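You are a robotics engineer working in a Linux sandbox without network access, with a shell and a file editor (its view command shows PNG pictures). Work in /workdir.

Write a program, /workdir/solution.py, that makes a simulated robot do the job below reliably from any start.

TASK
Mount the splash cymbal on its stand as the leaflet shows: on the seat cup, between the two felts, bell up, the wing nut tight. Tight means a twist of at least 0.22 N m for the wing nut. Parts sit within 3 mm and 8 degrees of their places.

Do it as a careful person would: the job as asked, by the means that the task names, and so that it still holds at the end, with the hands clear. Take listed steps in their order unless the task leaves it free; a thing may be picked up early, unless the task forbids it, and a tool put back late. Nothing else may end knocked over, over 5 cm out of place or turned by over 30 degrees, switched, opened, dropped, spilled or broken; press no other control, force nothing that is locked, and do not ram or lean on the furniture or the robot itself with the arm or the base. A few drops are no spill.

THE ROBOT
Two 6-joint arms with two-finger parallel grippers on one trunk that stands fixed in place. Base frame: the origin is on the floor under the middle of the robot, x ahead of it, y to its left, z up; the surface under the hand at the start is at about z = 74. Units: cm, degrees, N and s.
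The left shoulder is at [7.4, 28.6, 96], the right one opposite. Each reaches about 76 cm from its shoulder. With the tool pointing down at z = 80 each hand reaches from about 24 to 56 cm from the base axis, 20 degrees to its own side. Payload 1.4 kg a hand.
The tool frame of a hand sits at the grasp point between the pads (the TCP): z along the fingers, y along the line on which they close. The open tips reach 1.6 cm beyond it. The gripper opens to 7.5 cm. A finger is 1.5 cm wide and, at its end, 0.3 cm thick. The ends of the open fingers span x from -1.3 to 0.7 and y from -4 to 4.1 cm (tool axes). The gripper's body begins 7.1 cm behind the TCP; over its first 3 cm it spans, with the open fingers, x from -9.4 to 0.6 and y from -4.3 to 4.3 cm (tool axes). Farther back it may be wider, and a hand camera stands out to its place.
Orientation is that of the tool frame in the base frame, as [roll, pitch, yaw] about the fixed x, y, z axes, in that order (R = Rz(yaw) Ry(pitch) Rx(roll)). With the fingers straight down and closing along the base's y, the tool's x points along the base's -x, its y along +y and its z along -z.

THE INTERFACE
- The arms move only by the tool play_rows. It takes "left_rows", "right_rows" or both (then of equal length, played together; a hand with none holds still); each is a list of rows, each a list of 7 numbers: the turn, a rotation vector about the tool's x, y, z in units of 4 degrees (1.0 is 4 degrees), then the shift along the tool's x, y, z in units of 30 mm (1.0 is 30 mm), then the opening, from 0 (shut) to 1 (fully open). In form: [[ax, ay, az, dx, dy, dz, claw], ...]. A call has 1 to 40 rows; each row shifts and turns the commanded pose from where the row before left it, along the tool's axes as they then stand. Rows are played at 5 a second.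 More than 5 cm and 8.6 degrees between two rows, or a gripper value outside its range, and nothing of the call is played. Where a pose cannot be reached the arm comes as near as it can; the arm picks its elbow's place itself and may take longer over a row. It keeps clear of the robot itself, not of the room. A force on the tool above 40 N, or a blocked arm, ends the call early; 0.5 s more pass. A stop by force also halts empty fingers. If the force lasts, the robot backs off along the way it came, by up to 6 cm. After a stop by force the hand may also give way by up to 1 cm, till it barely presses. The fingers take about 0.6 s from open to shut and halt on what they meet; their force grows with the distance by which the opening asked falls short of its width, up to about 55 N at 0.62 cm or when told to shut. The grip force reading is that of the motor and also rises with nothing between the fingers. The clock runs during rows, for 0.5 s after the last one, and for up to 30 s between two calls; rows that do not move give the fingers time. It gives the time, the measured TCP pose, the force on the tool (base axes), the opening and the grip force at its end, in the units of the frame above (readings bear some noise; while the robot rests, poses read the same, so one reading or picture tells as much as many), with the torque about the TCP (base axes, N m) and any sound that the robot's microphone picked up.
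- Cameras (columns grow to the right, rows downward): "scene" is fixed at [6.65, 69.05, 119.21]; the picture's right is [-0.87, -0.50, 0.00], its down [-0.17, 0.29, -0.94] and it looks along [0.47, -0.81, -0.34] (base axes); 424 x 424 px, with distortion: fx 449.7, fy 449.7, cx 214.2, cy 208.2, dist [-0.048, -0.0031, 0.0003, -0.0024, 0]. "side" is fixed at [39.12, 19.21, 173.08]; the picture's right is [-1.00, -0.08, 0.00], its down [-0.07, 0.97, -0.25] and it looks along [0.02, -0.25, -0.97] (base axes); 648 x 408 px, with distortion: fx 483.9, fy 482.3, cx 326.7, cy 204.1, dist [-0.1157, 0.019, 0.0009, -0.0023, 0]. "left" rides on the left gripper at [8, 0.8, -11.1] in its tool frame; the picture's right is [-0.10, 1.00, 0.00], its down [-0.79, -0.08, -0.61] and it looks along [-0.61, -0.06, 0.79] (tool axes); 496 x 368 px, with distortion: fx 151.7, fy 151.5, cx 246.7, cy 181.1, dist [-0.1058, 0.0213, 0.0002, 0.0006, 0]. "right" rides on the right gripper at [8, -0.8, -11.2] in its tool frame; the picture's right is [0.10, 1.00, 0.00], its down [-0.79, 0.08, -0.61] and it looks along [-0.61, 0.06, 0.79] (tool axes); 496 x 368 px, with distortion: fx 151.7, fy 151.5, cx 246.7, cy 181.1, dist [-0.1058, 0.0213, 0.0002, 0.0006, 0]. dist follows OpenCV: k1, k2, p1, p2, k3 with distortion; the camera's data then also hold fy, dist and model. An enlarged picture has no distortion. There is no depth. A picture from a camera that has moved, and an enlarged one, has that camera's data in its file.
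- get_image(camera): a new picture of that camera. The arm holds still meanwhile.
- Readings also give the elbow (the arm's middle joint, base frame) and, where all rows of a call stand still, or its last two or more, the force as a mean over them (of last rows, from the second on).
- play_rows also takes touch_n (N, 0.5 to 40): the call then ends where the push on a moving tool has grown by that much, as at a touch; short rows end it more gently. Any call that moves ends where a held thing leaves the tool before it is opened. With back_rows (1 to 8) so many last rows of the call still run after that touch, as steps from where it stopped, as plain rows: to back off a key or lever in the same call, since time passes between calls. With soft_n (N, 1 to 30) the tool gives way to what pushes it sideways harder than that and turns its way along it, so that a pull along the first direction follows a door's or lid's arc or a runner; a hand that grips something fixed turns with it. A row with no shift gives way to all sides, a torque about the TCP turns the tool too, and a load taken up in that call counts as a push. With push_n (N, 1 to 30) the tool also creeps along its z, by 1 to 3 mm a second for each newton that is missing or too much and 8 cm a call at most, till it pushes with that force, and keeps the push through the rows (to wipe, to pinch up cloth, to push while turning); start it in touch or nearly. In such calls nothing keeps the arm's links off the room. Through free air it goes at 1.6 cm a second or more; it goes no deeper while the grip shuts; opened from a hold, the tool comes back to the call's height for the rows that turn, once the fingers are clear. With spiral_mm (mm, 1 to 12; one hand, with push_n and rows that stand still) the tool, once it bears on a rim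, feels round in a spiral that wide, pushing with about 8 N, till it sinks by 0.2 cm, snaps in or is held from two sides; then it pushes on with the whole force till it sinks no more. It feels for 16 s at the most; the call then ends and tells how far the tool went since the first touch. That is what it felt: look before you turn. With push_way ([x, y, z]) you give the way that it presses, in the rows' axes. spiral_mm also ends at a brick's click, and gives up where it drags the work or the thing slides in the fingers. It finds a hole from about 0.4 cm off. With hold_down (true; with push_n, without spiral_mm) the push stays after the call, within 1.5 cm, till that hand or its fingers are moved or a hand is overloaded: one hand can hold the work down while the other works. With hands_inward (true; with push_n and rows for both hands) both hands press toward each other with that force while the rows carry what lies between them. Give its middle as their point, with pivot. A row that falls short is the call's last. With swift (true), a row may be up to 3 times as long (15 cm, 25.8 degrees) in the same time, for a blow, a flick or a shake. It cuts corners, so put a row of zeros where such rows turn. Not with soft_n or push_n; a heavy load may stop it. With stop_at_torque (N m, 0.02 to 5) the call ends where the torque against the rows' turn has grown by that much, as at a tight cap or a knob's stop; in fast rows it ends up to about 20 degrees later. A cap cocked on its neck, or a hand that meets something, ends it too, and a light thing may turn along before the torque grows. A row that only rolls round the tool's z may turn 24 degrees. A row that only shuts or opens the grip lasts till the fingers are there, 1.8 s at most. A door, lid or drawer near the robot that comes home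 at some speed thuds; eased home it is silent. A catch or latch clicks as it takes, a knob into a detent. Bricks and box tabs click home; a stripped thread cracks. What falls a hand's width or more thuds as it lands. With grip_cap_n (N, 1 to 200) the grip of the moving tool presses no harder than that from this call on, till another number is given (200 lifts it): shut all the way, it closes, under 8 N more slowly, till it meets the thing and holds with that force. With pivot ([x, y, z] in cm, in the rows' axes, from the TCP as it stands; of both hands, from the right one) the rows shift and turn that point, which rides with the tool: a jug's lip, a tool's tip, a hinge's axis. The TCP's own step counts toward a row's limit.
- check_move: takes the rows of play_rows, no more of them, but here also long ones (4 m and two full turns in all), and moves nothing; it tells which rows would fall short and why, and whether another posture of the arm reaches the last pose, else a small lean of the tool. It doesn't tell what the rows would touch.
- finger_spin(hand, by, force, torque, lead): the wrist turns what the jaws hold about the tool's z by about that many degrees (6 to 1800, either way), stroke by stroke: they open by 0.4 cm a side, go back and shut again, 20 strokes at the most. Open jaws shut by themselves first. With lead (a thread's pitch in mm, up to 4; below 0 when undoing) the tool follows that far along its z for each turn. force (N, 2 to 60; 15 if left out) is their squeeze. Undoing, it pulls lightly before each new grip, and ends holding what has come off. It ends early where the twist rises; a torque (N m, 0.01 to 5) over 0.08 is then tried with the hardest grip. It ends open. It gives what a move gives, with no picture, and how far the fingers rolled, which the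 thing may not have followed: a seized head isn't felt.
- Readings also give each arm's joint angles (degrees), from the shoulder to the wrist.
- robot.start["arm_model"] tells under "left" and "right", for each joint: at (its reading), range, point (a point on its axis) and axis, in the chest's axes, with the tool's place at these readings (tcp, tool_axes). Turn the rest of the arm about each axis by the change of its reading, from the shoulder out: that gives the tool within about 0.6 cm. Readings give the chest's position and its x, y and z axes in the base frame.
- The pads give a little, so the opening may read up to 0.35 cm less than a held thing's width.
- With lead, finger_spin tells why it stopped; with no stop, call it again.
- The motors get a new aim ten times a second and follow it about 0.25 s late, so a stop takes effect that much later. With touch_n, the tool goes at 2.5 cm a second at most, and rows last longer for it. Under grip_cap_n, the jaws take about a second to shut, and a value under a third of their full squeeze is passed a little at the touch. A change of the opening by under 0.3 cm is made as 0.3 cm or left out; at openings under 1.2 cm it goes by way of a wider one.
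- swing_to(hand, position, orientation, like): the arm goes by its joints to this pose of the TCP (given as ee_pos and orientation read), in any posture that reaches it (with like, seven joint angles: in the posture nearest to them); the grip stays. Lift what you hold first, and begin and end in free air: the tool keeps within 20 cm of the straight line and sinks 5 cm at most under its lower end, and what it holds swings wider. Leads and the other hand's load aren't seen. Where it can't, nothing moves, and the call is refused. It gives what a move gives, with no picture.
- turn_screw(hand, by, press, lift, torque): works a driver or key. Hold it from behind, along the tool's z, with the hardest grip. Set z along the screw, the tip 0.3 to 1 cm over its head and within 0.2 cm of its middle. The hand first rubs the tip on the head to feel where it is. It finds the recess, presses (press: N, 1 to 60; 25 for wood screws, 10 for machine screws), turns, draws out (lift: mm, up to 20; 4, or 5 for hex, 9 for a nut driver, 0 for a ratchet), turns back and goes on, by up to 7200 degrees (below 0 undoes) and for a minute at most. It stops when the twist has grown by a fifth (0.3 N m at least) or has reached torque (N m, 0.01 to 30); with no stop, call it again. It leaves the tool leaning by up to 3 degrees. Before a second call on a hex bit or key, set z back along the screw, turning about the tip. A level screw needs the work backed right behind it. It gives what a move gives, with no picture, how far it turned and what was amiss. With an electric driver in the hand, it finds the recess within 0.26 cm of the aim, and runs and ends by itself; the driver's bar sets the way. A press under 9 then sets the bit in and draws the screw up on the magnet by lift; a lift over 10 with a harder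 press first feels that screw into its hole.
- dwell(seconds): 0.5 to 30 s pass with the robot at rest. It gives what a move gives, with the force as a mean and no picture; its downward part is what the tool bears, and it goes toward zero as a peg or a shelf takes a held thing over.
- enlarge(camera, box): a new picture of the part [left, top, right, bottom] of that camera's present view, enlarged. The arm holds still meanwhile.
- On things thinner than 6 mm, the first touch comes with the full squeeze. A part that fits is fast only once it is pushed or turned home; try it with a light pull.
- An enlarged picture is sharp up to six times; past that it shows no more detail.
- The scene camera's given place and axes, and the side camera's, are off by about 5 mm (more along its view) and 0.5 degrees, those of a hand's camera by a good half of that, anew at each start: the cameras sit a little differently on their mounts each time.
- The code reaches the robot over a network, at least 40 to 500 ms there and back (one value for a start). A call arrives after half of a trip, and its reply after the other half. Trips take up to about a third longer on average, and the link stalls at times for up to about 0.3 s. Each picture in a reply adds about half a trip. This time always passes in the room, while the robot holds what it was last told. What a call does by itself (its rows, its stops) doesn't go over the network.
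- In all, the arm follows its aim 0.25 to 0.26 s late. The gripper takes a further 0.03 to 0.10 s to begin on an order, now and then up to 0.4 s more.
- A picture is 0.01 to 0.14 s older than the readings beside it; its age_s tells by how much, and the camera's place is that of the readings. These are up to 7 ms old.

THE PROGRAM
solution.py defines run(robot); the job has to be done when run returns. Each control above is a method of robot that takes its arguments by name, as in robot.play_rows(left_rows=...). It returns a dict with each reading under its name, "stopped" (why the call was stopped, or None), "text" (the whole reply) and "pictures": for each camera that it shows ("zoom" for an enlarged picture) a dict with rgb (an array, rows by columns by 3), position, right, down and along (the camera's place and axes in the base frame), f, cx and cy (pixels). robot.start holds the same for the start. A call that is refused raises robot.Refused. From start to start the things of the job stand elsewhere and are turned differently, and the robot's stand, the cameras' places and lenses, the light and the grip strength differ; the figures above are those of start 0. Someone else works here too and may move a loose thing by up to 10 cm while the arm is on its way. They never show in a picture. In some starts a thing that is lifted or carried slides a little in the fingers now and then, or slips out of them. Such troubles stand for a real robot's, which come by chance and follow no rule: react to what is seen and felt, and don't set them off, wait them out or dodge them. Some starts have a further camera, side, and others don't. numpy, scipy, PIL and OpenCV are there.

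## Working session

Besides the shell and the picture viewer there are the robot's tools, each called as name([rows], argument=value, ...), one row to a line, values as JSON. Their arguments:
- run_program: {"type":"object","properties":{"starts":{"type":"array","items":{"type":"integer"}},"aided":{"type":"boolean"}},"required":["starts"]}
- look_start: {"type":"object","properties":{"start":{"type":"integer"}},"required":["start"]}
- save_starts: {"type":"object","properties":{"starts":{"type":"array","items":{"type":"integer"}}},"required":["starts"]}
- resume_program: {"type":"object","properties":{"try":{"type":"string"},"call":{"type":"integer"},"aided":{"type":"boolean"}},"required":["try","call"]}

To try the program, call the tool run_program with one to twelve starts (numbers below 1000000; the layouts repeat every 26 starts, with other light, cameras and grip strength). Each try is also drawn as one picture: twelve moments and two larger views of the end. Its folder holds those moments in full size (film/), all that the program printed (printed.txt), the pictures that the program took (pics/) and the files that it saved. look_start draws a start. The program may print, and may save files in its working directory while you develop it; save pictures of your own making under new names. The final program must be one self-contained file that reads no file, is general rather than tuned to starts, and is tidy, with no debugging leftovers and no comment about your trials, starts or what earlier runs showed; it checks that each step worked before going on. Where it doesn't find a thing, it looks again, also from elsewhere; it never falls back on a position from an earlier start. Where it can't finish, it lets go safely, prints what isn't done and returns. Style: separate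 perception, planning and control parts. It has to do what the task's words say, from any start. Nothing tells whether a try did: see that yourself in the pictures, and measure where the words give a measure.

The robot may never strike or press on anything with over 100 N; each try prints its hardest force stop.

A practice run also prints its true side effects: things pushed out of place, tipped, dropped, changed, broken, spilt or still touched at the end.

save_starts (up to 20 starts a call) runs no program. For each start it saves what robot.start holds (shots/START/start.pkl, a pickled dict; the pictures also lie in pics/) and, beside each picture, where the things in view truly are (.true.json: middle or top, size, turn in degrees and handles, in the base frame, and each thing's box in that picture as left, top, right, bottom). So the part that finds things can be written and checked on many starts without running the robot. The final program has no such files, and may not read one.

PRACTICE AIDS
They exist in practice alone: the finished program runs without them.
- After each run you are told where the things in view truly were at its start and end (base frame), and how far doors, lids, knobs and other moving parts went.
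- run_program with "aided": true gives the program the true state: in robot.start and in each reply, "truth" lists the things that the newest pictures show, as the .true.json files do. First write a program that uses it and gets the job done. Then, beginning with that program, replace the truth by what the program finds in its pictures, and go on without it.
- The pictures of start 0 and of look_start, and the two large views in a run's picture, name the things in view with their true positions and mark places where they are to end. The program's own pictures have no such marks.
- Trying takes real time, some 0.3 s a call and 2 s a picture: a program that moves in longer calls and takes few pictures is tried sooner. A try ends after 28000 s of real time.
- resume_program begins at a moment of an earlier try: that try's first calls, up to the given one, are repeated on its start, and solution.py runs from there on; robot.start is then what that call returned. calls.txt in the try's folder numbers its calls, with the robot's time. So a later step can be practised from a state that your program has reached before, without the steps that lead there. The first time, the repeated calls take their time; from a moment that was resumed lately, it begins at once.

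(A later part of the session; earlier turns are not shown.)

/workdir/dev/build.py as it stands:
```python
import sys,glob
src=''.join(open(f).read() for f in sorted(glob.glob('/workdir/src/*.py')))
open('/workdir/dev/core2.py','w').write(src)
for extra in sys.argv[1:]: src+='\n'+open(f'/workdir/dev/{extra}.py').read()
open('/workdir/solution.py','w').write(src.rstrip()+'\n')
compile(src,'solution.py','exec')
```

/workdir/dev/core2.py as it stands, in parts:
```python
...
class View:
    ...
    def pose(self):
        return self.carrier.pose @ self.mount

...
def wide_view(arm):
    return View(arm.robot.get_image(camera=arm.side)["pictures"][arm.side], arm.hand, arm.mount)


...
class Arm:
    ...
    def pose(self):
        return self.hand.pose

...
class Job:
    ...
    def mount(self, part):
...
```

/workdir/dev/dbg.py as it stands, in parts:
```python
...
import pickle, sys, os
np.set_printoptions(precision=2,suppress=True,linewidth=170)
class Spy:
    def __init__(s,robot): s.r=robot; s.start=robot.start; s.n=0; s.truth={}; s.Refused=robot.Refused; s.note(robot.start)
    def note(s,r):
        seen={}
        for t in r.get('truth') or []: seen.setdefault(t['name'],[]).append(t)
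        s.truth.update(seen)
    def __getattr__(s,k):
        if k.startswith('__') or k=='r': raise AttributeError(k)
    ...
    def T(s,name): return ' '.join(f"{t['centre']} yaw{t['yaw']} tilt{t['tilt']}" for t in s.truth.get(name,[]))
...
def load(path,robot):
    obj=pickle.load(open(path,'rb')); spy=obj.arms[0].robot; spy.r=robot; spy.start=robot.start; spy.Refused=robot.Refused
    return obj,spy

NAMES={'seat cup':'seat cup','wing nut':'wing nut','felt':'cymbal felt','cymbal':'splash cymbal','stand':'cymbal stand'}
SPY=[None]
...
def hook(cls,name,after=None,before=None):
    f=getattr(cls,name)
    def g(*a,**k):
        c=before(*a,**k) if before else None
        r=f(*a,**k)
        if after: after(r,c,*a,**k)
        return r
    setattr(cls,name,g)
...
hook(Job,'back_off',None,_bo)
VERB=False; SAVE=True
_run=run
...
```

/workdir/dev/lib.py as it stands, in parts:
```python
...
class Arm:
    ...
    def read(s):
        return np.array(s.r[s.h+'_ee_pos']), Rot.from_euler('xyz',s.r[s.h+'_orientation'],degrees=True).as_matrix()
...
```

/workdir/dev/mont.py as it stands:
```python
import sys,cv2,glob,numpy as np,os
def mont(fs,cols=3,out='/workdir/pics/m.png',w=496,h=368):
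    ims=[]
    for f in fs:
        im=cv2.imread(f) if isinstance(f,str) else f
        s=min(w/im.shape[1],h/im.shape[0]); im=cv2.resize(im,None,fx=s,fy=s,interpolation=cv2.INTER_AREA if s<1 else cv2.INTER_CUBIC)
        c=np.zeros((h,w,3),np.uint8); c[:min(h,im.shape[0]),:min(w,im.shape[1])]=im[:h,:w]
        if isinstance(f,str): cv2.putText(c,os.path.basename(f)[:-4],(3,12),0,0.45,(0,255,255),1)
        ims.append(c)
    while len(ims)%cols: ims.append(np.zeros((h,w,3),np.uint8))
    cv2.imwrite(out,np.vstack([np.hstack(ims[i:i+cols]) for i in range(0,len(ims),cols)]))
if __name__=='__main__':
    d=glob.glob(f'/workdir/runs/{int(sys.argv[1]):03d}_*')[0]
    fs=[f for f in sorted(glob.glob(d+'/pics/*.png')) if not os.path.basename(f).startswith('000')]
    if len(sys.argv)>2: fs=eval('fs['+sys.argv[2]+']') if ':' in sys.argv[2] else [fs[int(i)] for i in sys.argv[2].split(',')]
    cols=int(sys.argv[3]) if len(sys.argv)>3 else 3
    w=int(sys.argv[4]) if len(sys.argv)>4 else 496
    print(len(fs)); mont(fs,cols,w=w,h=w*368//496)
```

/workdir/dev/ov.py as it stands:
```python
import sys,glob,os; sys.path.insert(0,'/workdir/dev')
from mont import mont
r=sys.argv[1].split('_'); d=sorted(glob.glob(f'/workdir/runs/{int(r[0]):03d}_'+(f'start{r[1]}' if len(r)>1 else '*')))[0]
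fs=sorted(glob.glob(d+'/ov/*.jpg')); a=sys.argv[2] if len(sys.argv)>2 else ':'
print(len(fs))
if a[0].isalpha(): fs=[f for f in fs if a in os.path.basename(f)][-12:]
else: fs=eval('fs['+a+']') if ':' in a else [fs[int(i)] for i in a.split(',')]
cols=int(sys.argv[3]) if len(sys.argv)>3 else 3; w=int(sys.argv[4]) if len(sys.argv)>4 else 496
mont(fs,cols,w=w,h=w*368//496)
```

View /workdir/runs/027_start0/film.png

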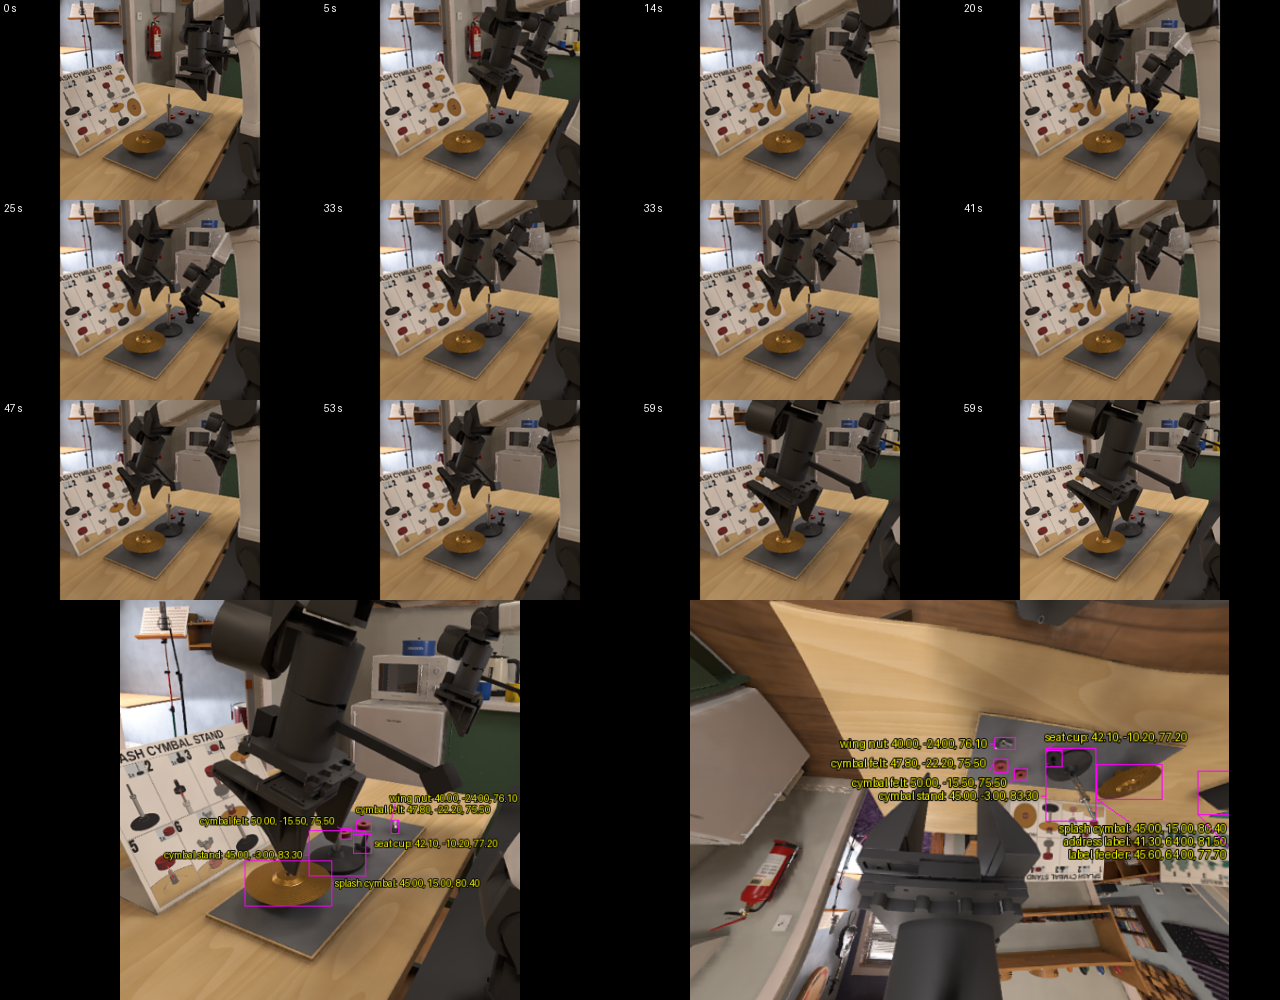

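```bash
cd /workdir; cat runs/027_start0/calls.txt | sed -n 16,26p; for s in 2 4 10; do echo == $s; grep -E "Setback|!!|take|lower|engage|saved|find|confirm" runs/027_start$s/printed.txt | cut -c1-200; done
```

```text
16 20.3 s get_image
17 20.6 s enlarge
18 22.4 s play_rows
19 24.0 s play_rows
20 25.4 s play_rows
21 27.9 s play_rows
22 30.2 s play_rows
23 33.2 s play_rows
24 34.8 s play_rows
25 36.1 s play_rows
26 37.8 s play_rows
== 2
saved 0 survey
#7 find cymbal l True 0.79 [50.67 20.01 80.37] t1 y-0 | truth [50.0, 20.0, 80.4] y-90.0 t0
#9 find stand r False 0.26 [0.  0.  0.8] t0 y0 | truth [50.0, 2.0, 83.3] y-90.0 t0
#12 find stand l False 0.09 [0.  0.  0.8] t0 y0 | truth [50.0, 2.0, 83.3] y-90.0 t0
#13 find seat cup r True 0.96 [45.91 -9.97 76.7 ] t1 y1 | truth [45.5, -10.5, 76.7] y-90.0 t0
#14 find felt r True 0.96 [55.94 -8.16 75.49] t1 y-2 | truth [55.3, -8.7, 75.5] y7.0 t0
#15 find felt r True 0.95 [ 53.03 -18.14  75.51] t1 y-2 | truth [52.5, -18.6, 75.5] y59.0 t0
#17 find wing nut r True 0.90 [ 45.42 -18.53  76.08] t0 y115 | truth [45.0, -19.0, 76.1] y-65.0 t0
saved 17 mount0
#20 find stand r True 0.73 [50.54  2.68 75.7 ] t0 y0 | truth [50.0, 2.0, 83.3] y-90.0 t0
#25 confirm seat cup r az31 l31 True 0.98 [-0.07 -0.17  0.2 ] t1
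#31 take True w 1.08 F [2.2, 0.2, -0.3] off [ 0.03 -0.03 -0.01]
#60 lower True az38 l31 F [-0.6, 0.4, 0.0] w 1.08
saved 66 mount1
#72 confirm felt r az10 l32 True 0.80 [-0.15 -0.21  0.09] t1
#77 take True w 3.31 F [-0.3, -0.7, 0.9] off [0.11 0.03 0.27]
#117 lower True az39 l31 F [2.6, 1.5, 0.4] w 3.31
saved 123 mount2
#129 confirm cymbal l az-51 l85 True 0.64 [-0.59  0.11  0.01] t5
#135 take True w 0.17 F [0.4, 0.1, 0.3] off [-0.02 -0.14  0.02]
#167 lower True az-68 l89 F [-0.6, -0.2, -0.9] w 0.17
saved 176 mount3
#181 confirm felt r az89 l44 True 0.73 [-0.22 -0.38  0.04] t0
#186 take True w 3.07 F [-1.6, -0.7, 0.0] off [ 0.17 -0.06  0.23]
#210 lower True az36 l45 F [-1.7, 0.5, 3.5] w 3.07
saved 216 fasten4
#222 confirm wing nut r az25 l39 True 0.78 [ 0.09 -0.22  0.04] t1
#225 take True w 4.51 F [0.5, -0.1, 1.2] off [-0.13  0.04 -0.  ]
#257 lower True az84 l40 F [-0.9, -1.1, 0.5] w 4.49
#269 engage True [0.08]
saved 637 withdraw
== 4
saved 0 survey
#7 find cymbal l True 0.99 [45.61 24.3  80.41] t1 y-4 | truth [45.0, 25.0, 80.4] y-90.0 t0
#8 find stand r True 0.88 [45.81  6.46 75.7 ] t0 y0 | truth [45.0, 7.0, 83.3] y-90.0 t0
#9 find seat cup r True 0.92 [40.35 -7.91 76.67] t1 y-3 | truth [39.7, -7.1, 76.7] y-104.0 t0
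#10 find felt r True 0.96 [ 48.06 -12.87  75.48] t0 y1 | truth [47.3, -12.1, 75.5] y96.0 t0
#11 find felt r True 0.98 [50.78 -6.22 75.49] t0 y-2 | truth [50.0, -5.5, 75.5] y-90.0 t0
#12 find wing nut r True 0.82 [ 40.65 -14.85  76.08] t1 y117 | truth [40.0, -14.0, 76.1] y-65.0 t0
saved 12 mount0
#17 confirm seat cup r az29 l38 True 0.95 [-0.04  0.02  0.13] t0
#21 take True w 1.16 F [1.5, 1.9, -0.6] off [ 0.08 -0.02 -0.03]
#58 lower True az41 l39 F [0.2, -0.3, 1.5] w 1.12
saved 64 mount1
#71 confirm felt r az30 l32 True 0.82 [-0.11 -0.09  0.05] t1
#74 take True w 3.07 F [-1.2, 0.4, 1.8] off [ 0.12 -0.02  0.16]
   !! 76 ['heard: thud', 'stopped in row 11 (right hand): the held thing left the tool; the commanded pose is now the measured one']
Setback: the felt left the fingers.
#88 find felt l True 0.92 [52.3  -5.84 75.5 ] t0 y-0 | truth [51.4, -4.8, 75.5] y-68.0 t0
#93 confirm felt r az29 l32 True 0.79 [-0.25  0.18  0.05] t1
#97 take True w 3.1 F [-0.2, 0.7, 0.7] off [0.12 0.08 0.16]
#131 lower True az39 l31 F [2.7, 1.8, 0.4] w 3.1
saved 137 mount2
#143 confirm cymbal l az-49 l79 True 0.89 [-0.28 -0.04 -0.02] t1
#150 take True w 0.17 F [-0.3, 0.5, 1.1] off [-0.04 -0.05  0.03]
#190 lower True az-66 l90 F [-2.1, 0.2, 1.5] w 0.17
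saved 199 mount3
#204 confirm felt r az19 l32 True 0.80 [-0.09 -0.05  0.08] t1
#208 take True w 3.23 F [-0.7, 0.5, 0.7] off [ 0.11 -0.09  0.17]
   !! 210 ['heard: thud', 'stopped in row 9 (right hand): the held thing left the tool; the commanded pose is now the measured one']
Setback: the felt left the fingers.
#222 find felt l True 0.90 [ 49.7  -12.51  75.5 ] t0 y1 | truth [48.8, -11.5, 75.5] y91.0 t0
#227 confirm felt r az20 l32 True 0.78 [-0.2   0.22  0.05] t1
#232 take True w 2.97 F [0.3, 0.5, 0.6] off [ 0.2  -0.05  0.21]
#266 lower True az48 l32 F [0.9, 1.0, 1.6] w 2.97
saved 272 fasten4
#279 confirm wing nut r az27 l45 True 0.85 [ 0.06 -0.    0.08] t1
#285 take True w 4.49 F [-0.1, 0.4, 0.7] off [-0.12  0.02 -0.06]
#308 lower True az89 l43 F [1.9, 0.6, -0.5] w 4.49
#319 engage True [0.06]
saved 686 withdraw
== 10
saved 0 survey
#7 find cymbal l True 0.97 [45.74 14.92 80.38] t1 y3 | truth [45.0, 15.0, 80.4] y-90.0 t0
#8 find stand r True 0.88 [45.67 -2.97 75.7 ] t0 y0 | truth [45.0, -3.0, 83.3] y-90.0 t0
#9 find seat cup r True 0.96 [ 40.85 -15.6   76.68] t1 y4 | truth [40.5, -15.5, 76.7] y-90.0 t0
#10 find felt r True 0.94 [ 50.48 -15.66  75.5 ] t1 y0 | truth [50.0, -15.5, 75.5] y-90.0 t0
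#11 find felt r True 0.94 [ 49.38 -24.19  75.49] t1 y-1 | truth [49.0, -24.0, 75.5] y-90.0 t0
#14 find wing nut r True 0.74 [ 40.8  -23.53  75.86] t89 y112 | truth [40.5, -23.4, 75.8] y112.0 t90
saved 14 mount0
#19 confirm seat cup r az20 l31 True 1.00 [-0.    0.01  0.07] t0
#22 take True w 1.1 F [-1.4, -1.1, 0.0] off [-0.   -0.06  0.01]
#51 lower False az33 l32 F [-1.7, -0.6, 6.6] w 1.1
#77 lower True az34 l31 F [0.8, -0.2, 0.9] w 1.1
saved 83 mount1
#90 confirm felt r az20 l32 False 0.00 [0. 0. 0.] t1
#91 find felt r True 0.80 [ 45.17 -14.97  75.51] t1 y2 | truth [44.8, -14.8, 75.5] y-91.0 t0
Setback: the felt is not where it was.
#97 confirm felt r az20 l32 True 0.80 [-0.02  0.05  0.04] t1
#101 take True w 2.97 F [-1.1, 0.3, 0.6] off [ 0.05 -0.    0.23]
#136 lower True az36 l30 F [-0.4, -0.6, -0.2] w 2.97
saved 142 mount2
#148 confirm cymbal l az-60 l85 True 0.95 [-0.21 -0.08 -0.01] t0
#154 take True w 0.15 F [1.2, 0.3, -0.2] off [-0.08 -0.05  0.07]
#186 lower True az-71 l89 F [-1.2, 0.4, 0.1] w 0.15
saved 195 mount3
#200 confirm felt r az10 l32 True 0.76 [ 0.   -0.02 -0.01] t1
#203 take True w 3.28 F [-0.5, 1.0, 1.6] off [0.06 0.03 0.18]
#228 lower True az32 l32 F [0.3, 0.0, 4.1] w 3.26
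saved 234 fasten4
#241 confirm wing nut r az-159 l20 False 0.48 [ 0.08 -0.23 -0.04] t85
#245 find wing nut r True 0.25 [ 40.85 -23.8   75.8 ] t89 y110 | truth [40.6, -23.7, 75.8] y112.0 t90
Setback: the wing nut is not where it was.
#250 confirm wing nut r az-159 l20 True 0.60 [ 0.03  0.01 -0.06] t87
#255 take True w 4.47 F [-2.7, -0.3, 3.3] off [-0.11  0.07  0.02]
   !! 256 ['stopped in row 7 (right hand): the held thing left the tool; the commanded pose is now the measured one']
Setback: the wing nut left the fingers.
#268 find wing nut r True 0.86 [ 40.93 -23.36  76.09] t1 y116 | truth [40.7, -23.2, 76.1] y117.0 t0
#273 confirm wing nut r az26 l31 True 0.81 [ 0.06  0.03 -0.02] t1
#277 take True w 4.49 F [0.1, 0.5, 0.1] off [0.12 0.05 0.01]
#309 lower True az82 l30 F [1.8, -0.9, -1.1] w 4.49
#321 engage True [0.04]
saved 679 withdraw
```

```bash
cd /workdir && python3 - <<'E'
s=open('dev/dbg.py').read()
s=s.replace("np.set_printoptions(precision=2,suppress=True,linewidth=170)","""np.set_printoptions(precision=2,suppress=True,linewidth=170)
import builtins
LOGF=open('log.txt','a',buffering=1)
def print(*a):
    builtins.print(*a,file=LOGF)
    t=' '.join(map(str,a))
    if t.startswith(('Setback','Stopped','Not done','The cymbal','   !!','>')) or LOUD: builtins.print(t.replace('; the commanded pose is now the measured one','')[:190])
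LOUD=False""")
s=s.replace("VERB=False; SAVE=True","""def _lg(j):
    for a in j.arms:
        if a.load and not a.load.known:
            wide_view(a); [wide_view(o) for o in j.arms if o is not a]
            print('> lost',a.load.kind.name,'at',a.load.middle,'w',a.width,'from',a.load.origin,'stand',j.scene.stand.pose.p[:2],'now',SPY[0].T(NAMES[a.load.kind.name]))
hook(Job,'let_go',None,_lg)
VERB=False; SAVE=True""")
open('dev/dbg.py','w').write(s)
open('dev/x_short.py','w').write('''
def _short(self,nut):
    self.mount(nut); self.tight=True
Job.fasten=_short
''')
E
python3 dev/build.py dbg x_short
```

```text
(no output)
```

run_program(starts=[26,27,28,29,30,31,32,33,34,35,37,38], aided=true)

```text
start 26: the program ran to its end; ended at 300 s after 285 calls; force stops 0; side effects: none; picture: runs/028_start26/film.png
truly, at the start (base frame, cm): seat cup middle [40.5, -15.5, 76.7], turned -90.0 degrees; cymbal felt middle [50.0, -15.5, 75.5], turned -90.0 degrees; splash cymbal middle [45.0, 15.0, 80.4], turned -90.0 degrees; cymbal felt middle [47.8, -22.2, 75.5], turned -54.0 degrees; wing nut middle [40.0, -24.0, 76.1], turned -65.0 degrees; cymbal stand middle [45.0, -3.0, 83.3], turned -90.0 degrees; grey parts board middle [45.0, -3.0, 77.8], turned -90.0 degrees
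truly, at the end (base frame, cm): seat cup middle [45.0, -3.0, 88.9], turned -74.0 degrees; cymbal felt middle [45.0, -2.9, 88.6], turned -73.0 degrees; splash cymbal middle [44.9, -2.9, 88.7], turned -101.0 degrees; cymbal felt middle [45.0, -2.9, 90.0], turned -30.0 degrees; wing nut middle [45.0, -3.0, 92.6], turned -110.0 degrees; address label middle [41.3, 64.0, 81.5], turned -90.0 degrees; label feeder middle [45.6, 64.0, 77.7], turned -90.0 degrees; cymbal stand middle [45.0, -3.0, 83.3], turned -90.0 degrees
The cymbal is mounted.

start 27: the program ran to its end; ended at 351 s after 313 calls; force stops 0; side effects: none; picture: runs/028_start27/film.png
truly, at the start (base frame, cm): seat cup middle [45.5, -15.5, 76.7], turned -90.0 degrees; cymbal felt middle [55.1, -17.3, 75.5], turned 28.0 degrees; splash cymbal middle [50.0, 15.0, 80.4], turned -90.0 degrees; cymbal felt middle [54.0, -24.0, 75.5], turned -90.0 degrees; wing nut middle [45.0, -24.0, 76.1], turned -65.0 degrees; cymbal stand middle [50.0, -3.0, 83.3], turned -90.0 degrees; grey parts board middle [50.0, -3.0, 77.8], turned -90.0 degrees
truly, at the end (base frame, cm): seat cup middle [50.0, -3.0, 88.9], turned -69.0 degrees; cymbal felt middle [50.1, -3.0, 88.6], turned 41.0 degrees; splash cymbal middle [50.1, -2.9, 88.7], turned -67.0 degrees; cymbal felt middle [50.0, -3.0, 90.0], turned -72.0 degrees; wing nut middle [50.0, -3.0, 92.6], turned -120.0 degrees; address label middle [46.3, 64.0, 81.5], turned -90.0 degrees; label feeder middle [50.6, 64.0, 77.7], turned -90.0 degrees
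Setback: the seat cup is not where it was.
The cymbal is mounted.

start 28: the program ran to its end; ended at 337 s after 284 calls; force stops 0; side effects: none; picture: runs/028_start28/film.png
truly, at the start (base frame, cm): seat cup middle [45.5, -10.5, 76.7], turned -90.0 degrees; cymbal felt middle [55.3, -8.7, 75.5], turned 7.0 degrees; splash cymbal middle [50.0, 20.0, 80.4], turned -90.0 degrees; cymbal felt middle [52.5, -18.6, 75.5], turned 59.0 degrees; wing nut middle [45.0, -19.0, 76.1], turned -65.0 degrees; cymbal stand middle [50.0, 2.0, 83.3], turned -90.0 degrees; grey parts board middle [50.0, 2.0, 77.8], turned -90.0 degrees
truly, at the end (base frame, cm): seat cup middle [50.0, 2.0, 88.9], turned -99.0 degrees; cymbal felt middle [50.0, 2.0, 88.6], turned 19.0 degrees; splash cymbal middle [50.0, 20.0, 80.4], turned -90.0 degrees; cymbal felt middle [52.5, -18.6, 75.5], turned 59.0 degrees; wing nut middle [45.0, -19.0, 76.1], turned -65.0 degrees; address label middle [46.3, 69.0, 81.5], turned -90.0 degrees
Setback: the seat cup is not where it was.
Setback: the cymbal is not where it was.
Setback: the cymbal is not where it was.
Setback: the cymbal is not where it was.
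Setback: the cymbal is not where it was.
Setback: the cymbal is not where it was.
Setback: the cymbal is not where it was.
Setback: the cymbal is not where it was.
Setback: the cymbal is not where it was.
Setback: the cymbal is not where it was.
Stopped: the cymbal is not where it was.
Not done: the cymbal is not mounted, the felt is not mounted, the wing nut is not mounted, the wing nut is not tight.

start 29: the program ran to its end; ended at 308 s after 261 calls; force stops 0; side effects: none; picture: runs/028_start29/film.png
truly, at the start (base frame, cm): seat cup middle [41.7, -10.3, 76.7], turned -16.0 degrees; cymbal felt middle [50.0, -10.5, 75.5], turned -90.0 degrees; splash cymbal middle [45.0, 20.0, 80.4], turned -90.0 degrees; cymbal felt middle [49.0, -19.0, 75.5], turned -90.0 degrees; wing nut middle [40.0, -19.0, 76.1], turned -65.0 degrees; cymbal stand middle [45.0, 2.0, 83.3], turned -90.0 degrees; grey parts board middle [45.0, 2.0, 77.8], turned -90.0 degrees
truly, at the end (base frame, cm): seat cup middle [45.0, 2.0, 88.9], turned -8.0 degrees; cymbal felt middle [45.0, 2.0, 88.6], turned -86.0 degrees; splash cymbal middle [45.1, 2.0, 88.7], turned -102.0 degrees; cymbal felt middle [45.0, 1.9, 90.0], turned -66.0 degrees; wing nut middle [45.0, 2.0, 92.6], turned -113.0 degrees; address label middle [41.3, 69.0, 81.5], turned -90.0 degrees; label feeder middle [45.6, 69.0, 77.7], turned -90.0 degrees; cymbal stand middle [45.0, 2.0, 83.3], turned -90.0 degrees
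The cymbal is mounted.

start 30: the program ran to its end; ended at 402 s after 370 calls; force stops 0; side effects: none; picture: runs/028_start30/film.png
truly, at the start (base frame, cm): seat cup middle [39.7, -7.1, 76.7], turned -104.0 degrees; cymbal felt middle [50.0, -5.5, 75.5], turned -90.0 degrees; splash cymbal middle [45.0, 25.0, 80.4], turned -90.0 degrees; cymbal felt middle [47.3, -12.1, 75.5], turned 96.0 degrees; wing nut middle [40.0, -14.0, 76.1], turned -65.0 degrees; cymbal stand middle [45.0, 7.0, 83.3], turned -90.0 degrees; grey parts board middle [45.0, 7.0, 77.8], turned -90.0 degrees
truly, at the end (base frame, cm): seat cup middle [45.1, 7.0, 88.9], turned -67.0 degrees; cymbal felt middle [45.1, 7.1, 88.6], turned -85.0 degrees; splash cymbal middle [45.1, 7.1, 88.7], turned -107.0 degrees; cymbal felt middle [45.1, 7.0, 90.0], turned 121.0 degrees; wing nut middle [45.0, 7.0, 92.6], turned -100.0 degrees; cymbal stand middle [45.0, 7.0, 83.3], turned -90.0 degrees; grey parts board middle [45.0, 7.0, 77.8], turned -90.0 degrees; address label middle [41.3, 74.0, 81.5], turned -90.0 degrees
Setback: the felt is not seen in the fingers.
The cymbal is mounted.

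start 31: the program ran to its end; ended at 375 s after 322 calls; force stops 0; side effects: none; picture: runs/028_start31/film.png
truly, at the start (base frame, cm): seat cup middle [35.5, -5.5, 76.7], turned -90.0 degrees; cymbal felt middle [45.0, -5.5, 75.5], turned -90.0 degrees; splash cymbal middle [40.0, 25.0, 80.4], turned -90.0 degrees; cymbal felt middle [42.5, -11.6, 75.5], turned -135.0 degrees; wing nut middle [35.0, -14.0, 76.1], turned -65.0 degrees; cymbal stand middle [40.0, 7.0, 83.3], turned -90.0 degrees; grey parts board middle [40.0, 7.0, 77.8], turned -90.0 degrees; leaflet middle [69.8, 8.9, 87.3], turned -87.0 degrees
truly, at the end (base frame, cm): seat cup middle [39.9, 7.0, 88.9], turned -91.0 degrees; cymbal felt middle [40.0, 7.0, 88.6], turned -75.0 degrees; splash cymbal middle [39.9, 7.1, 88.7], turned -113.0 degrees; cymbal felt middle [40.0, 7.0, 90.0], turned -151.0 degrees; wing nut middle [40.0, 7.0, 92.6], turned -105.0 degrees; cymbal stand middle [40.0, 7.0, 83.3], turned -90.0 degrees; grey parts board middle [40.0, 7.0, 77.8], turned -90.0 degrees; address label middle [36.3, 74.0, 81.5], turned -90.0 degrees
Setback: the felt does not stay over the rod.
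The cymbal is mounted.

start 32: the program ran to its end; ended at 353 s after 271 calls; force stops 0; side effects: none; picture: runs/028_start32/film.png
truly, at the start (base frame, cm): seat cup middle [37.0, -6.3, 76.7], turned -19.0 degrees; cymbal felt middle [45.0, -5.5, 75.5], turned -90.0 degrees; splash cymbal middle [40.0, 25.0, 80.4], turned -90.0 degrees; cymbal felt middle [42.6, -15.4, 75.5], turned 73.0 degrees; wing nut middle [35.0, -14.0, 76.1], turned -65.0 degrees; cymbal stand middle [40.0, 7.0, 83.3], turned -90.0 degrees; grey parts board middle [40.0, 7.0, 77.8], turned -90.0 degrees; leaflet middle [73.0, -0.6, 87.3], turned -91.0 degrees
truly, at the end (base frame, cm): seat cup middle [40.0, 7.0, 88.9], turned -12.0 degrees; cymbal felt middle [40.0, 7.0, 88.6], turned -65.0 degrees; splash cymbal middle [40.0, 7.1, 88.7], turned -113.0 degrees; cymbal felt middle [40.0, 7.0, 90.0], turned 102.0 degrees; wing nut middle [40.0, 7.0, 92.6], turned -105.0 degrees; cymbal stand middle [40.0, 7.0, 83.3], turned -90.0 degrees; grey parts board middle [40.0, 7.0, 77.8], turned -90.0 degrees; address label middle [36.3, 74.0, 81.5], turned -90.0 degrees
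The cymbal is mounted.

start 33: the program ran to its end; ended at 287 s after 254 calls; force stops 0; side effects: none; picture: runs/028_start33/film.png
truly, at the start (base frame, cm): seat cup middle [41.4, -6.7, 76.7], turned 14.0 degrees; cymbal felt middle [50.0, -5.5, 75.5], turned -90.0 degrees; splash cymbal middle [45.0, 25.0, 80.4], turned -90.0 degrees; cymbal felt middle [50.8, -12.1, 75.5], turned -4.0 degrees; wing nut middle [40.0, -14.0, 76.1], turned -65.0 degrees; cymbal stand middle [45.0, 7.0, 83.3], turned -90.0 degrees; grey parts board middle [45.0, 7.0, 77.8], turned -90.0 degrees
truly, at the end (base frame, cm): seat cup middle [45.1, 7.0, 88.9], turned 25.0 degrees; cymbal felt middle [45.1, 7.1, 88.6], turned -88.0 degrees; splash cymbal middle [45.1, 7.1, 88.7], turned -107.0 degrees; cymbal felt middle [45.0, 7.0, 90.0], turned 13.0 degrees; wing nut middle [45.0, 7.0, 92.6], turned -106.0 degrees; cymbal stand middle [45.0, 7.0, 83.3], turned -90.0 degrees; grey parts board middle [45.0, 7.0, 77.8], turned -90.0 degrees; address label middle [41.3, 74.0, 81.5], turned -90.0 degrees
The cymbal is mounted.

start 34: the program ran to its end; ended at 176 s after 139 calls; force stops 0; side effects: splash felt0 is still touched; picture: runs/028_start34/film.png
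truly, at the start (base frame, cm): seat cup middle [41.3, -10.6, 76.7], turned 149.0 degrees; cymbal felt middle [50.0, -10.5, 75.5], turned -90.0 degrees; splash cymbal middle [45.0, 20.0, 80.4], turned -90.0 degrees; cymbal felt middle [49.0, -19.0, 75.5], turned -90.0 degrees; wing nut middle [40.9, -21.1, 75.8], turned -122.0 degrees; cymbal stand middle [45.0, 2.0, 83.3], turned -90.0 degrees; grey parts board middle [45.0, 2.0, 77.8], turned -90.0 degrees
truly, at the end (base frame, cm): seat cup middle [45.1, 2.0, 88.9], turned 152.0 degrees; cymbal felt middle [45.2, 2.0, 93.8], turned -69.0 degrees; splash cymbal middle [45.0, 20.0, 80.4], turned -90.0 degrees; cymbal felt middle [49.0, -19.0, 75.5], turned -90.0 degrees; wing nut middle [41.0, -20.9, 75.8], turned -122.0 degrees; cymbal stand middle [45.0, 2.0, 83.3], turned -90.0 degrees; grey parts board middle [45.0, 2.0, 77.8], turned -90.0 degrees; leaflet middle [79.4, -2.7, 87.3], turned -100.0 degrees
Setback: the seat cup is not where it was.
Setback: the felt does not stay over the rod.
Setback: the felt cannot be put down.
Setback: the felt cannot be put down.
Setback: the felt cannot be put down.
Setback: the felt cannot be put down.
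Setback: the felt cannot be put down.
Setback: the felt cannot be put down.
Setback: the felt cannot be put down.
Setback: the felt cannot be put down.
Stopped: the felt cannot be put down.
Setback: the felt cannot be put down.
Setback: the felt cannot be put down.
Setback: the felt cannot be put down.
Setback: the felt cannot be put down.
Setback: the felt cannot be put down.
Setback: the felt cannot be put down.
Setback: the felt cannot be put down.
Setback: the felt cannot be put down.
Setback: the felt cannot be put down.
Stopped: the felt cannot be put down.
Not done: the felt is not mounted, the cymbal is not mounted, the felt is not mounted, the wing nut is not mounted, the wing nut is not tight.

start 35: the program ran to its end; ended at 488 s after 388 calls; force stops 0; side effects: none; picture: runs/028_start35/film.png
truly, at the start (base frame, cm): seat cup middle [45.5, -10.5, 76.7], turned -90.0 degrees; cymbal felt middle [55.0, -10.5, 75.5], turned -90.0 degrees; splash cymbal middle [50.0, 20.0, 80.4], turned -90.0 degrees; cymbal felt middle [52.2, -18.7, 75.5], turned -63.0 degrees; wing nut middle [45.0, -19.0, 76.1], turned -65.0 degrees; cymbal stand middle [50.0, 2.0, 83.3], turned -90.0 degrees; grey parts board middle [50.0, 2.0, 77.8], turned -90.0 degrees
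truly, at the end (base frame, cm): seat cup middle [50.0, 2.1, 88.9], turned -76.0 degrees; cymbal felt middle [50.0, 2.0, 88.6], turned -60.0 degrees; splash cymbal middle [50.4, 20.0, 80.9], turned -88.0 degrees; cymbal felt middle [52.2, -18.7, 75.5], turned -63.0 degrees; wing nut middle [45.0, -19.0, 76.1], turned -65.0 degrees; address label middle [46.3, 69.0, 81.5], turned -90.0 degrees
Setback: the left arm does not reach a pose.
Setback: the cymbal was not found.
Setback: the cymbal was not found.
Setback: the cymbal was not found.
Setback: the cymbal was not found.
Setback: the cymbal was not found.
Setback: the cymbal was not found.
Setback: the cymbal was not found.
Setback: the cymbal was not found.
Stopped: the cymbal was not found.
Not done: the cymbal is not mounted, the felt is not mounted, the wing nut is not mounted, the wing nut is not tight.

start 37: the program ran to its end; ended at 420 s after 311 calls; force stops 0; side effects: none; picture: runs/028_start37/film.png
truly, at the start (base frame, cm): seat cup middle [44.3, -19.3, 76.7], turned -155.0 degrees; cymbal felt middle [55.0, -20.5, 75.5], turned -90.0 degrees; splash cymbal middle [50.0, 10.0, 80.4], turned -90.0 degrees; cymbal felt middle [54.0, -29.0, 75.5], turned -90.0 degrees; wing nut middle [45.0, -29.0, 76.1], turned -65.0 degrees; cymbal stand middle [50.0, -8.0, 83.3], turned -90.0 degrees; grey parts board middle [50.0, -8.0, 77.8], turned -90.0 degrees
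truly, at the end (base frame, cm): seat cup middle [50.1, -8.0, 88.9], turned -144.0 degrees; cymbal felt middle [50.0, -8.0, 88.6], turned -83.0 degrees; splash cymbal middle [50.1, -7.9, 88.7], turned -65.0 degrees; cymbal felt middle [50.1, -7.9, 90.0], turned -63.0 degrees; wing nut middle [50.0, -8.0, 92.6], turned -123.0 degrees; address label middle [46.3, 59.0, 81.5], turned -90.0 degrees; label feeder middle [50.6, 59.0, 77.7], turned -90.0 degrees; cymbal stand middle [50.0, -8.0, 83.3], turned -90.0 degrees; grey parts board middle [50.0, -8.0, 77.8], turned -90.0 degrees
Setback: the wing nut is not where it was.
The cymbal is mounted.

start 38: the program ran to its end; ended at 433 s after 329 calls; force stops 0; side effects: none; picture: runs/028_start38/film.png
truly, at the start (base frame, cm): seat cup middle [40.5, -5.5, 76.7], turned -90.0 degrees; cymbal felt middle [50.3, -7.1, 75.5], turned -150.0 degrees; splash cymbal middle [45.0, 25.0, 80.4], turned -90.0 degrees; cymbal felt middle [49.0, -14.0, 75.5], turned -90.0 degrees; wing nut middle [42.8, -15.2, 75.8], turned -29.0 degrees; cymbal stand middle [45.0, 7.0, 83.3], turned -90.0 degrees; grey parts board middle [45.0, 7.0, 77.8], turned -90.0 degrees
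truly, at the end (base frame, cm): seat cup middle [45.0, 7.0, 88.9], turned -85.0 degrees; cymbal felt middle [45.1, 6.9, 88.6], turned -145.0 degrees; splash cymbal middle [45.0, 6.9, 88.7], turned -109.0 degrees; cymbal felt middle [45.0, 6.9, 90.0], turned -61.0 degrees; wing nut middle [45.0, 7.0, 92.6], turned 79.0 degrees; cymbal stand middle [45.0, 7.0, 83.3], turned -90.0 degrees; grey parts board middle [45.0, 7.0, 77.8], turned -90.0 degrees; address label middle [41.3, 74.0, 81.5], turned -90.0 degrees
Setback: the wing nut is not where it was.
   !! 252 ['stopped in row 25 (right hand): the held thing left the tool']
Setback: the wing nut left the fingers.
> lost wing nut at [ 41.41 -13.94  79.95] w 2.51 from [ 44.04 -14.79  75.8 ] stand [45.51  6.66] now [40.5, -13.3, 76.1] yaw127.0 tilt0
The cymbal is mounted.
```

```bash
cd /workdir; grep -n -A14 "mount2" runs/028_start28/log.txt | cut -c1-180; echo; grep -A40 "mount1" runs/028_start34/log.txt | cut -c1-200 | head -24; echo; grep -A20 "mount2" runs/028_start35/log.txt | cut -c1-200; ls runs/028_start28/ov | sed -n 20,50p | tr '\n' ' '
```

```text
33:saved 133 mount2
34-#137 look l board 0.22 stand 0.00 d [0. 0. 0.] [0. 0. 0.]
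35-#138 confirm cymbal l az-60 l85 False 0.30 [-0.24 -0.07  0.02] t2
36-#140 find cymbal l False 0.39 [50.46 19.89 80.41] t2 y-3 | truth [50.0, 20.0, 80.4] y-90.0 t0
37-Setback: the cymbal is not where it was.
38-#148 gauge cymbal False 0.12 rod 0.88 hole [-0.05  0.02 -2.61] t0.0 y-3 d [0. 0. 0.] | truth [50.0, 20.0, 80.4] y-90.0 t0
39-#151 find cymbal l True 0.98 [50.52 20.25 80.42] t1 y-1 | truth [50.0, 20.0, 80.4] y-90.0 t0
40-#155 look l board 0.22 stand 0.00 d [0. 0. 0.] [0. 0. 0.]
41-#156 confirm cymbal l az-60 l85 False 0.28 [ 0.06 -0.    0.01] t2
42-#158 find cymbal l False 0.39 [50.61 20.23 80.43] t2 y-1 | truth [50.0, 20.0, 80.4] y-90.0 t0
43-Setback: the cymbal is not where it was.
44-#166 gauge cymbal False 0.13 rod 0.89 hole [-0.05 -0.04 -2.61] t0.0 y-1 d [0. 0. 0.] | truth [50.0, 20.0, 80.4] y-90.0 t0
45-#169 find cymbal l True 0.98 [50.54 20.26 80.4 ] t1 y-3 | truth [50.0, 20.0, 80.4] y-90.0 t0
46-#173 look l board 0.22 stand 0.00 d [0. 0. 0.] [0. 0. 0.]
47-#174 confirm cymbal l az-60 l85 False 0.25 [ 0.12 -0.05  0.01] t1

saved 74 mount1
#81 confirm felt r az20 l32 True 0.77 [-0.14 -0.15  0.04] t1
#86 take True w 3.04 F [0.7, 0.2, -0.2] off [ 0.13 -0.11  0.13]
#95 gauge felt True 0.64 rod 0.92 hole [ 0.14 -0.16  2.11] t2.6 y38 d [ 0.18 -0.1  -0.04] | truth [45.1, 1.9, 94.5] y-69.0 t2
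#103 gauge felt True 0.61 rod 0.86 hole [-0.13  0.19  0.52] t0.1 y37 d [-0.18  0.11  0.06] | truth [44.9, 2.2, 92.9] y-69.0 t1
#112 gauge felt True 0.63 rod 0.90 hole [0.2  0.13 0.65] t0.6 y39 d [ 0.09 -0.1  -0.02] | truth [45.2, 2.1, 93.0] y-69.0 t1
#121 gauge felt True 0.62 rod 0.88 hole [-0.16 -0.01  0.46] t0.9 y37 d [-0.06 -0.   -0.06] | truth [44.9, 2.0, 92.8] y-69.0 t2
#127 gauge felt True 0.65 rod 0.90 hole [ 0.19 -0.01  0.62] t0.4 y35 d [ 0.07 -0.03 -0.02] | truth [45.2, 2.0, 93.0] y-69.0 t1
Setback: the felt does not stay over the rod.
Setback: the felt cannot be put down.
Setback: the felt cannot be put down.
Setback: the felt cannot be put down.
Setback: the felt cannot be put down.
Setback: the felt cannot be put down.
Setback: the felt cannot be put down.
Setback: the felt cannot be put down.
Setback: the felt cannot be put down.
Stopped: the felt cannot be put down.
saved 135 withdraw
Setback: the felt cannot be put down.
Setback: the felt cannot be put down.
Setback: the felt cannot be put down.
Setback: the felt cannot be put down.
Setback: the felt cannot be put down.

saved 107 mount2
#111 look l board 0.60 stand 0.00 d [-0.29 -0.42 -0.28] [-0.29  0.48 -0.4 ]
#112 confirm cymbal l az-50 l84 True 0.85 [-0.32 -0.01 -0.05] t2
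#118 take True w 0.17 F [1.4, -0.1, 0.9] off [0.03 0.01 0.11]
#125 look l board 1.00 stand 0.90 d [-0.62  0.23  0.41] [-0.01  0.55 -0.34]
#129 gauge cymbal True 0.96 rod 0.83 hole [ 0.61 -0.21  2.56] t8.1 y22 d [ 0.51 -0.09  0.51] | truth [50.6, 1.8, 93.8] y-70.0 t8
#138 gauge cymbal True 0.95 rod 0.86 hole [-0.25 -0.05  0.66] t0.1 y22 d [-0.22 -0.04  0.07] | truth [49.8, 2.0, 91.9] y-70.0 t0
#149 gauge cymbal True 0.95 rod 0.85 hole [-0.13 -0.15  0.48] t0.2 y21 d [-0.08 -0.09  0.02] | truth [49.9, 1.9, 91.8] y-70.0 t0
#160 gauge cymbal True 0.94 rod 0.83 hole [-0.08 -0.06  0.44] t0.1 y21 d [-0.05 -0.04  0.02] | truth [50.0, 2.0, 91.7] y-70.0 t0
Setback: the left arm does not reach a pose.
#177 look l board 0.85 stand 0.00 d [-0.06 -0.12 -0.07] [-0.09  0.03  0.02]
#177 find cymbal l False 0.87 [50.11 20.68 81.65] t10 y6 | truth [50.4, 20.0, 80.9] y-88.0 t32
#185 gauge cymbal False 0.10 rod 0.89 hole [ 0.02  0.02 -2.61] t0.0 y6 d [0. 0. 0.] | truth [50.4, 20.0, 80.9] y-88.0 t32
#188 find cymbal l False 0.18 [50.04  2.45 88.65] t0 y6 | truth [50.4, 20.0, 80.9] y-88.0 t32
#191 find cymbal r False 0.14 [50.04  2.45 88.65] t0 y6 | truth [50.4, 20.0, 80.9] y-88.0 t32
#194 find cymbal l False 0.18 [50.04  2.45 88.65] t0 y6 | truth [50.4, 20.0, 80.9] y-88.0 t32
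#197 find cymbal r False 0.11 [50.04  2.45 88.65] t0 y6 | truth [50.4, 20.0, 80.9] y-88.0 t32
#200 find cymbal l False 0.16 [50.04  2.45 88.65] t0 y6 | truth [50.4, 20.0, 80.9] y-88.0 t32
#203 find cymbal r False 0.16 [50.04  2.45 88.65] t0 y6 | truth [50.4, 20.0, 80.9] y-88.0 t32
Setback: the cymbal was not found.
#211 gauge cymbal False 0.11 rod 0.90 hole [-0.05 -0.03 -2.61] t0.0 y6 d [0. 0. 0.] | truth [50.4, 20.0, 80.9] y-88.0 t32
020_gauge.jpg 021_gauge.jpg 022_gauge.jpg 023_gauge.jpg 024_gauge.jpg 025_gauge.jpg 026_confirm.jpg 027_gauge.jpg 028_gauge.jpg 029_gauge.jpg 030_gauge.jpg 031_gauge.jpg 032_gauge.jpg 033_gauge.jpg 034_gauge.jpg 035_gauge.jpg 036_gauge.jpg 037_look.jpg 038_confirm.jpg 039_find_cymbal.jpg 040_findwide.jpg 041_gauge.jpg 042_gauge.jpg 043_gauge.jpg 044_gauge.jpg 045_find_cymbal.jpg 046_look.jpg 047_confirm.jpg 048_find_cymbal.jpg 049_findwide.jpg 050_gauge.jpg 
```

```bash
cd /workdir && python3 dev/ov.py 28_28 36,37,39,44 2 744; grep -h "look l\|confirm cymbal" runs/02[78]_*/log.txt runs/027*/printed.txt | cut -c1-120 | head -50
```

```text
112
#137 look l board 1.00 stand 0.00 d [ 0.36 -0.22  0.33] [ 0.    0.24 -0.62]
#138 confirm cymbal l az-61 l84 True 0.90 [-0.1  -0.13 -0.03] t0
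#138 look l board 0.88 stand 0.00 d [ 0.35 -0.09  0.15] [-0.1  -0.11  0.29]
#139 confirm cymbal l az-60 l85 True 0.82 [-0.21 -0.18  0.04] t1
#184 look l board 1.00 stand 0.35 d [-0.09 -0.14  0.02] [-0.05  0.06 -0.03]
#39 look l board 0.99 stand 0.93 d [0.41 0.35 0.1 ] [-0.88 -0.24 -0.05]
#137 look l board 0.22 stand 0.00 d [0. 0. 0.] [0. 0. 0.]
#138 confirm cymbal l az-60 l85 False 0.30 [-0.24 -0.07  0.02] t2
#155 look l board 0.22 stand 0.00 d [0. 0. 0.] [0. 0. 0.]
#156 confirm cymbal l az-60 l85 False 0.28 [ 0.06 -0.    0.01] t2
#173 look l board 0.22 stand 0.00 d [0. 0. 0.] [0. 0. 0.]
#174 confirm cymbal l az-60 l85 False 0.25 [ 0.12 -0.05  0.01] t1
#191 look l board 0.26 stand 0.00 d [0. 0. 0.] [0. 0. 0.]
#192 confirm cymbal l az-60 l85 False 0.31 [-0.42  0.01  0.  ] t1
#209 look l board 0.24 stand 0.00 d [0. 0. 0.] [0. 0. 0.]
#210 confirm cymbal l az-60 l85 False 0.29 [ 0.29 -0.32  0.03] t3
#227 look l board 0.27 stand 0.00 d [0. 0. 0.] [0. 0. 0.]
#228 confirm cymbal l az-59 l85 False 0.33 [-0.03  0.   -0.  ] t2
#245 look l board 0.26 stand 0.00 d [0. 0. 0.] [0. 0. 0.]
#246 confirm cymbal l az-59 l85 False 0.28 [-0.23  0.05  0.02] t1
#262 look l board 0.26 stand 0.00 d [0. 0. 0.] [0. 0. 0.]
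#263 confirm cymbal l az-60 l85 False 0.31 [ 0.29 -0.11  0.03] t3
#278 look l board 0.27 stand 0.00 d [0. 0. 0.] [0. 0. 0.]
#279 confirm cymbal l az-59 l85 False 0.37 [ 0.27  0.36 -0.  ] t2
#104 look l board 0.88 stand 0.03 d [ 0.72 -0.08  0.21] [-0.39 -0.34  0.64]
#105 confirm cymbal l az-59 l85 True 0.88 [-0.27 -0.04  0.05] t0
#140 look l board 0.75 stand 0.00 d [ 0.41 -0.18  0.28] [-0.01 -0.11  0.05]
#141 confirm cymbal l az-50 l80 True 0.96 [-0.25 -0.06 -0.01] t1
#101 look l board 0.68 stand 0.00 d [ 0.49 -0.19  0.31] [ 0.   -0.26  0.27]
#102 confirm cymbal l az-50 l80 True 0.86 [-0.29 -0.01  0.01] t1
#119 look l board 0.62 stand 0.00 d [ 0.51 -0.07  0.33] [ 0.02 -0.43  0.48]
#120 confirm cymbal l az-49 l80 True 0.87 [-0.09 -0.04  0.01] t0
#109 look l board 0.57 stand 0.00 d [ 0.12 -0.41  0.09] [-0.34  0.27 -0.09]
#110 confirm cymbal l az-50 l85 True 0.94 [-0.13 -0.07 -0.02] t0
#111 look l board 0.60 stand 0.00 d [-0.29 -0.42 -0.28] [-0.29  0.48 -0.4 ]
#112 confirm cymbal l az-50 l84 True 0.85 [-0.32 -0.01 -0.05] t2
#125 look l board 1.00 stand 0.90 d [-0.62  0.23  0.41] [-0.01  0.55 -0.34]
#177 look l board 0.85 stand 0.00 d [-0.06 -0.12 -0.07] [-0.09  0.03  0.02]
#116 look l board 1.00 stand 0.03 d [ 0.49 -0.2   0.05] [ 0.04 -0.07  0.06]
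#117 confirm cymbal l az-60 l85 True 0.97 [-0.13 -0.05 -0.05] t1
#181 look l board 1.00 stand 0.30 d [-0.03 -0.04  0.16] [-0.15  0.19 -0.  ]
#129 look l board 0.55 stand 0.00 d [1.05 0.02 0.61] [ 0.19 -0.67  0.87]
#130 confirm cymbal l az-49 l85 True 0.86 [-0.35 -0.2   0.02] t2
#139 look l board 1.00 stand 0.69 d [ 0.8   0.13 -0.19] [ 0.12 -0.8   0.53]
#147 look l board 0.90 stand 0.00 d [ 0.47 -0.39  0.24] [-0.12  0.17 -0.16]
#148 confirm cymbal l az-60 l85 True 0.95 [-0.21 -0.08 -0.01] t0
#37 look l board 0.99 stand 0.96 d [0.39 0.37 0.01] [-0.78 -0.2  -0.18]
#128 look l board 0.55 stand 0.00 d [ 0.66 -0.94  0.32] [-0.77  0.55 -0.33]
#129 confirm cymbal l az-51 l85 True 0.64 [-0.59  0.11  0.01] t5
#142 look l board 0.68 stand 0.00 d [ 0.27 -0.27  0.18] [-0.13 -0.07  0.18]
```

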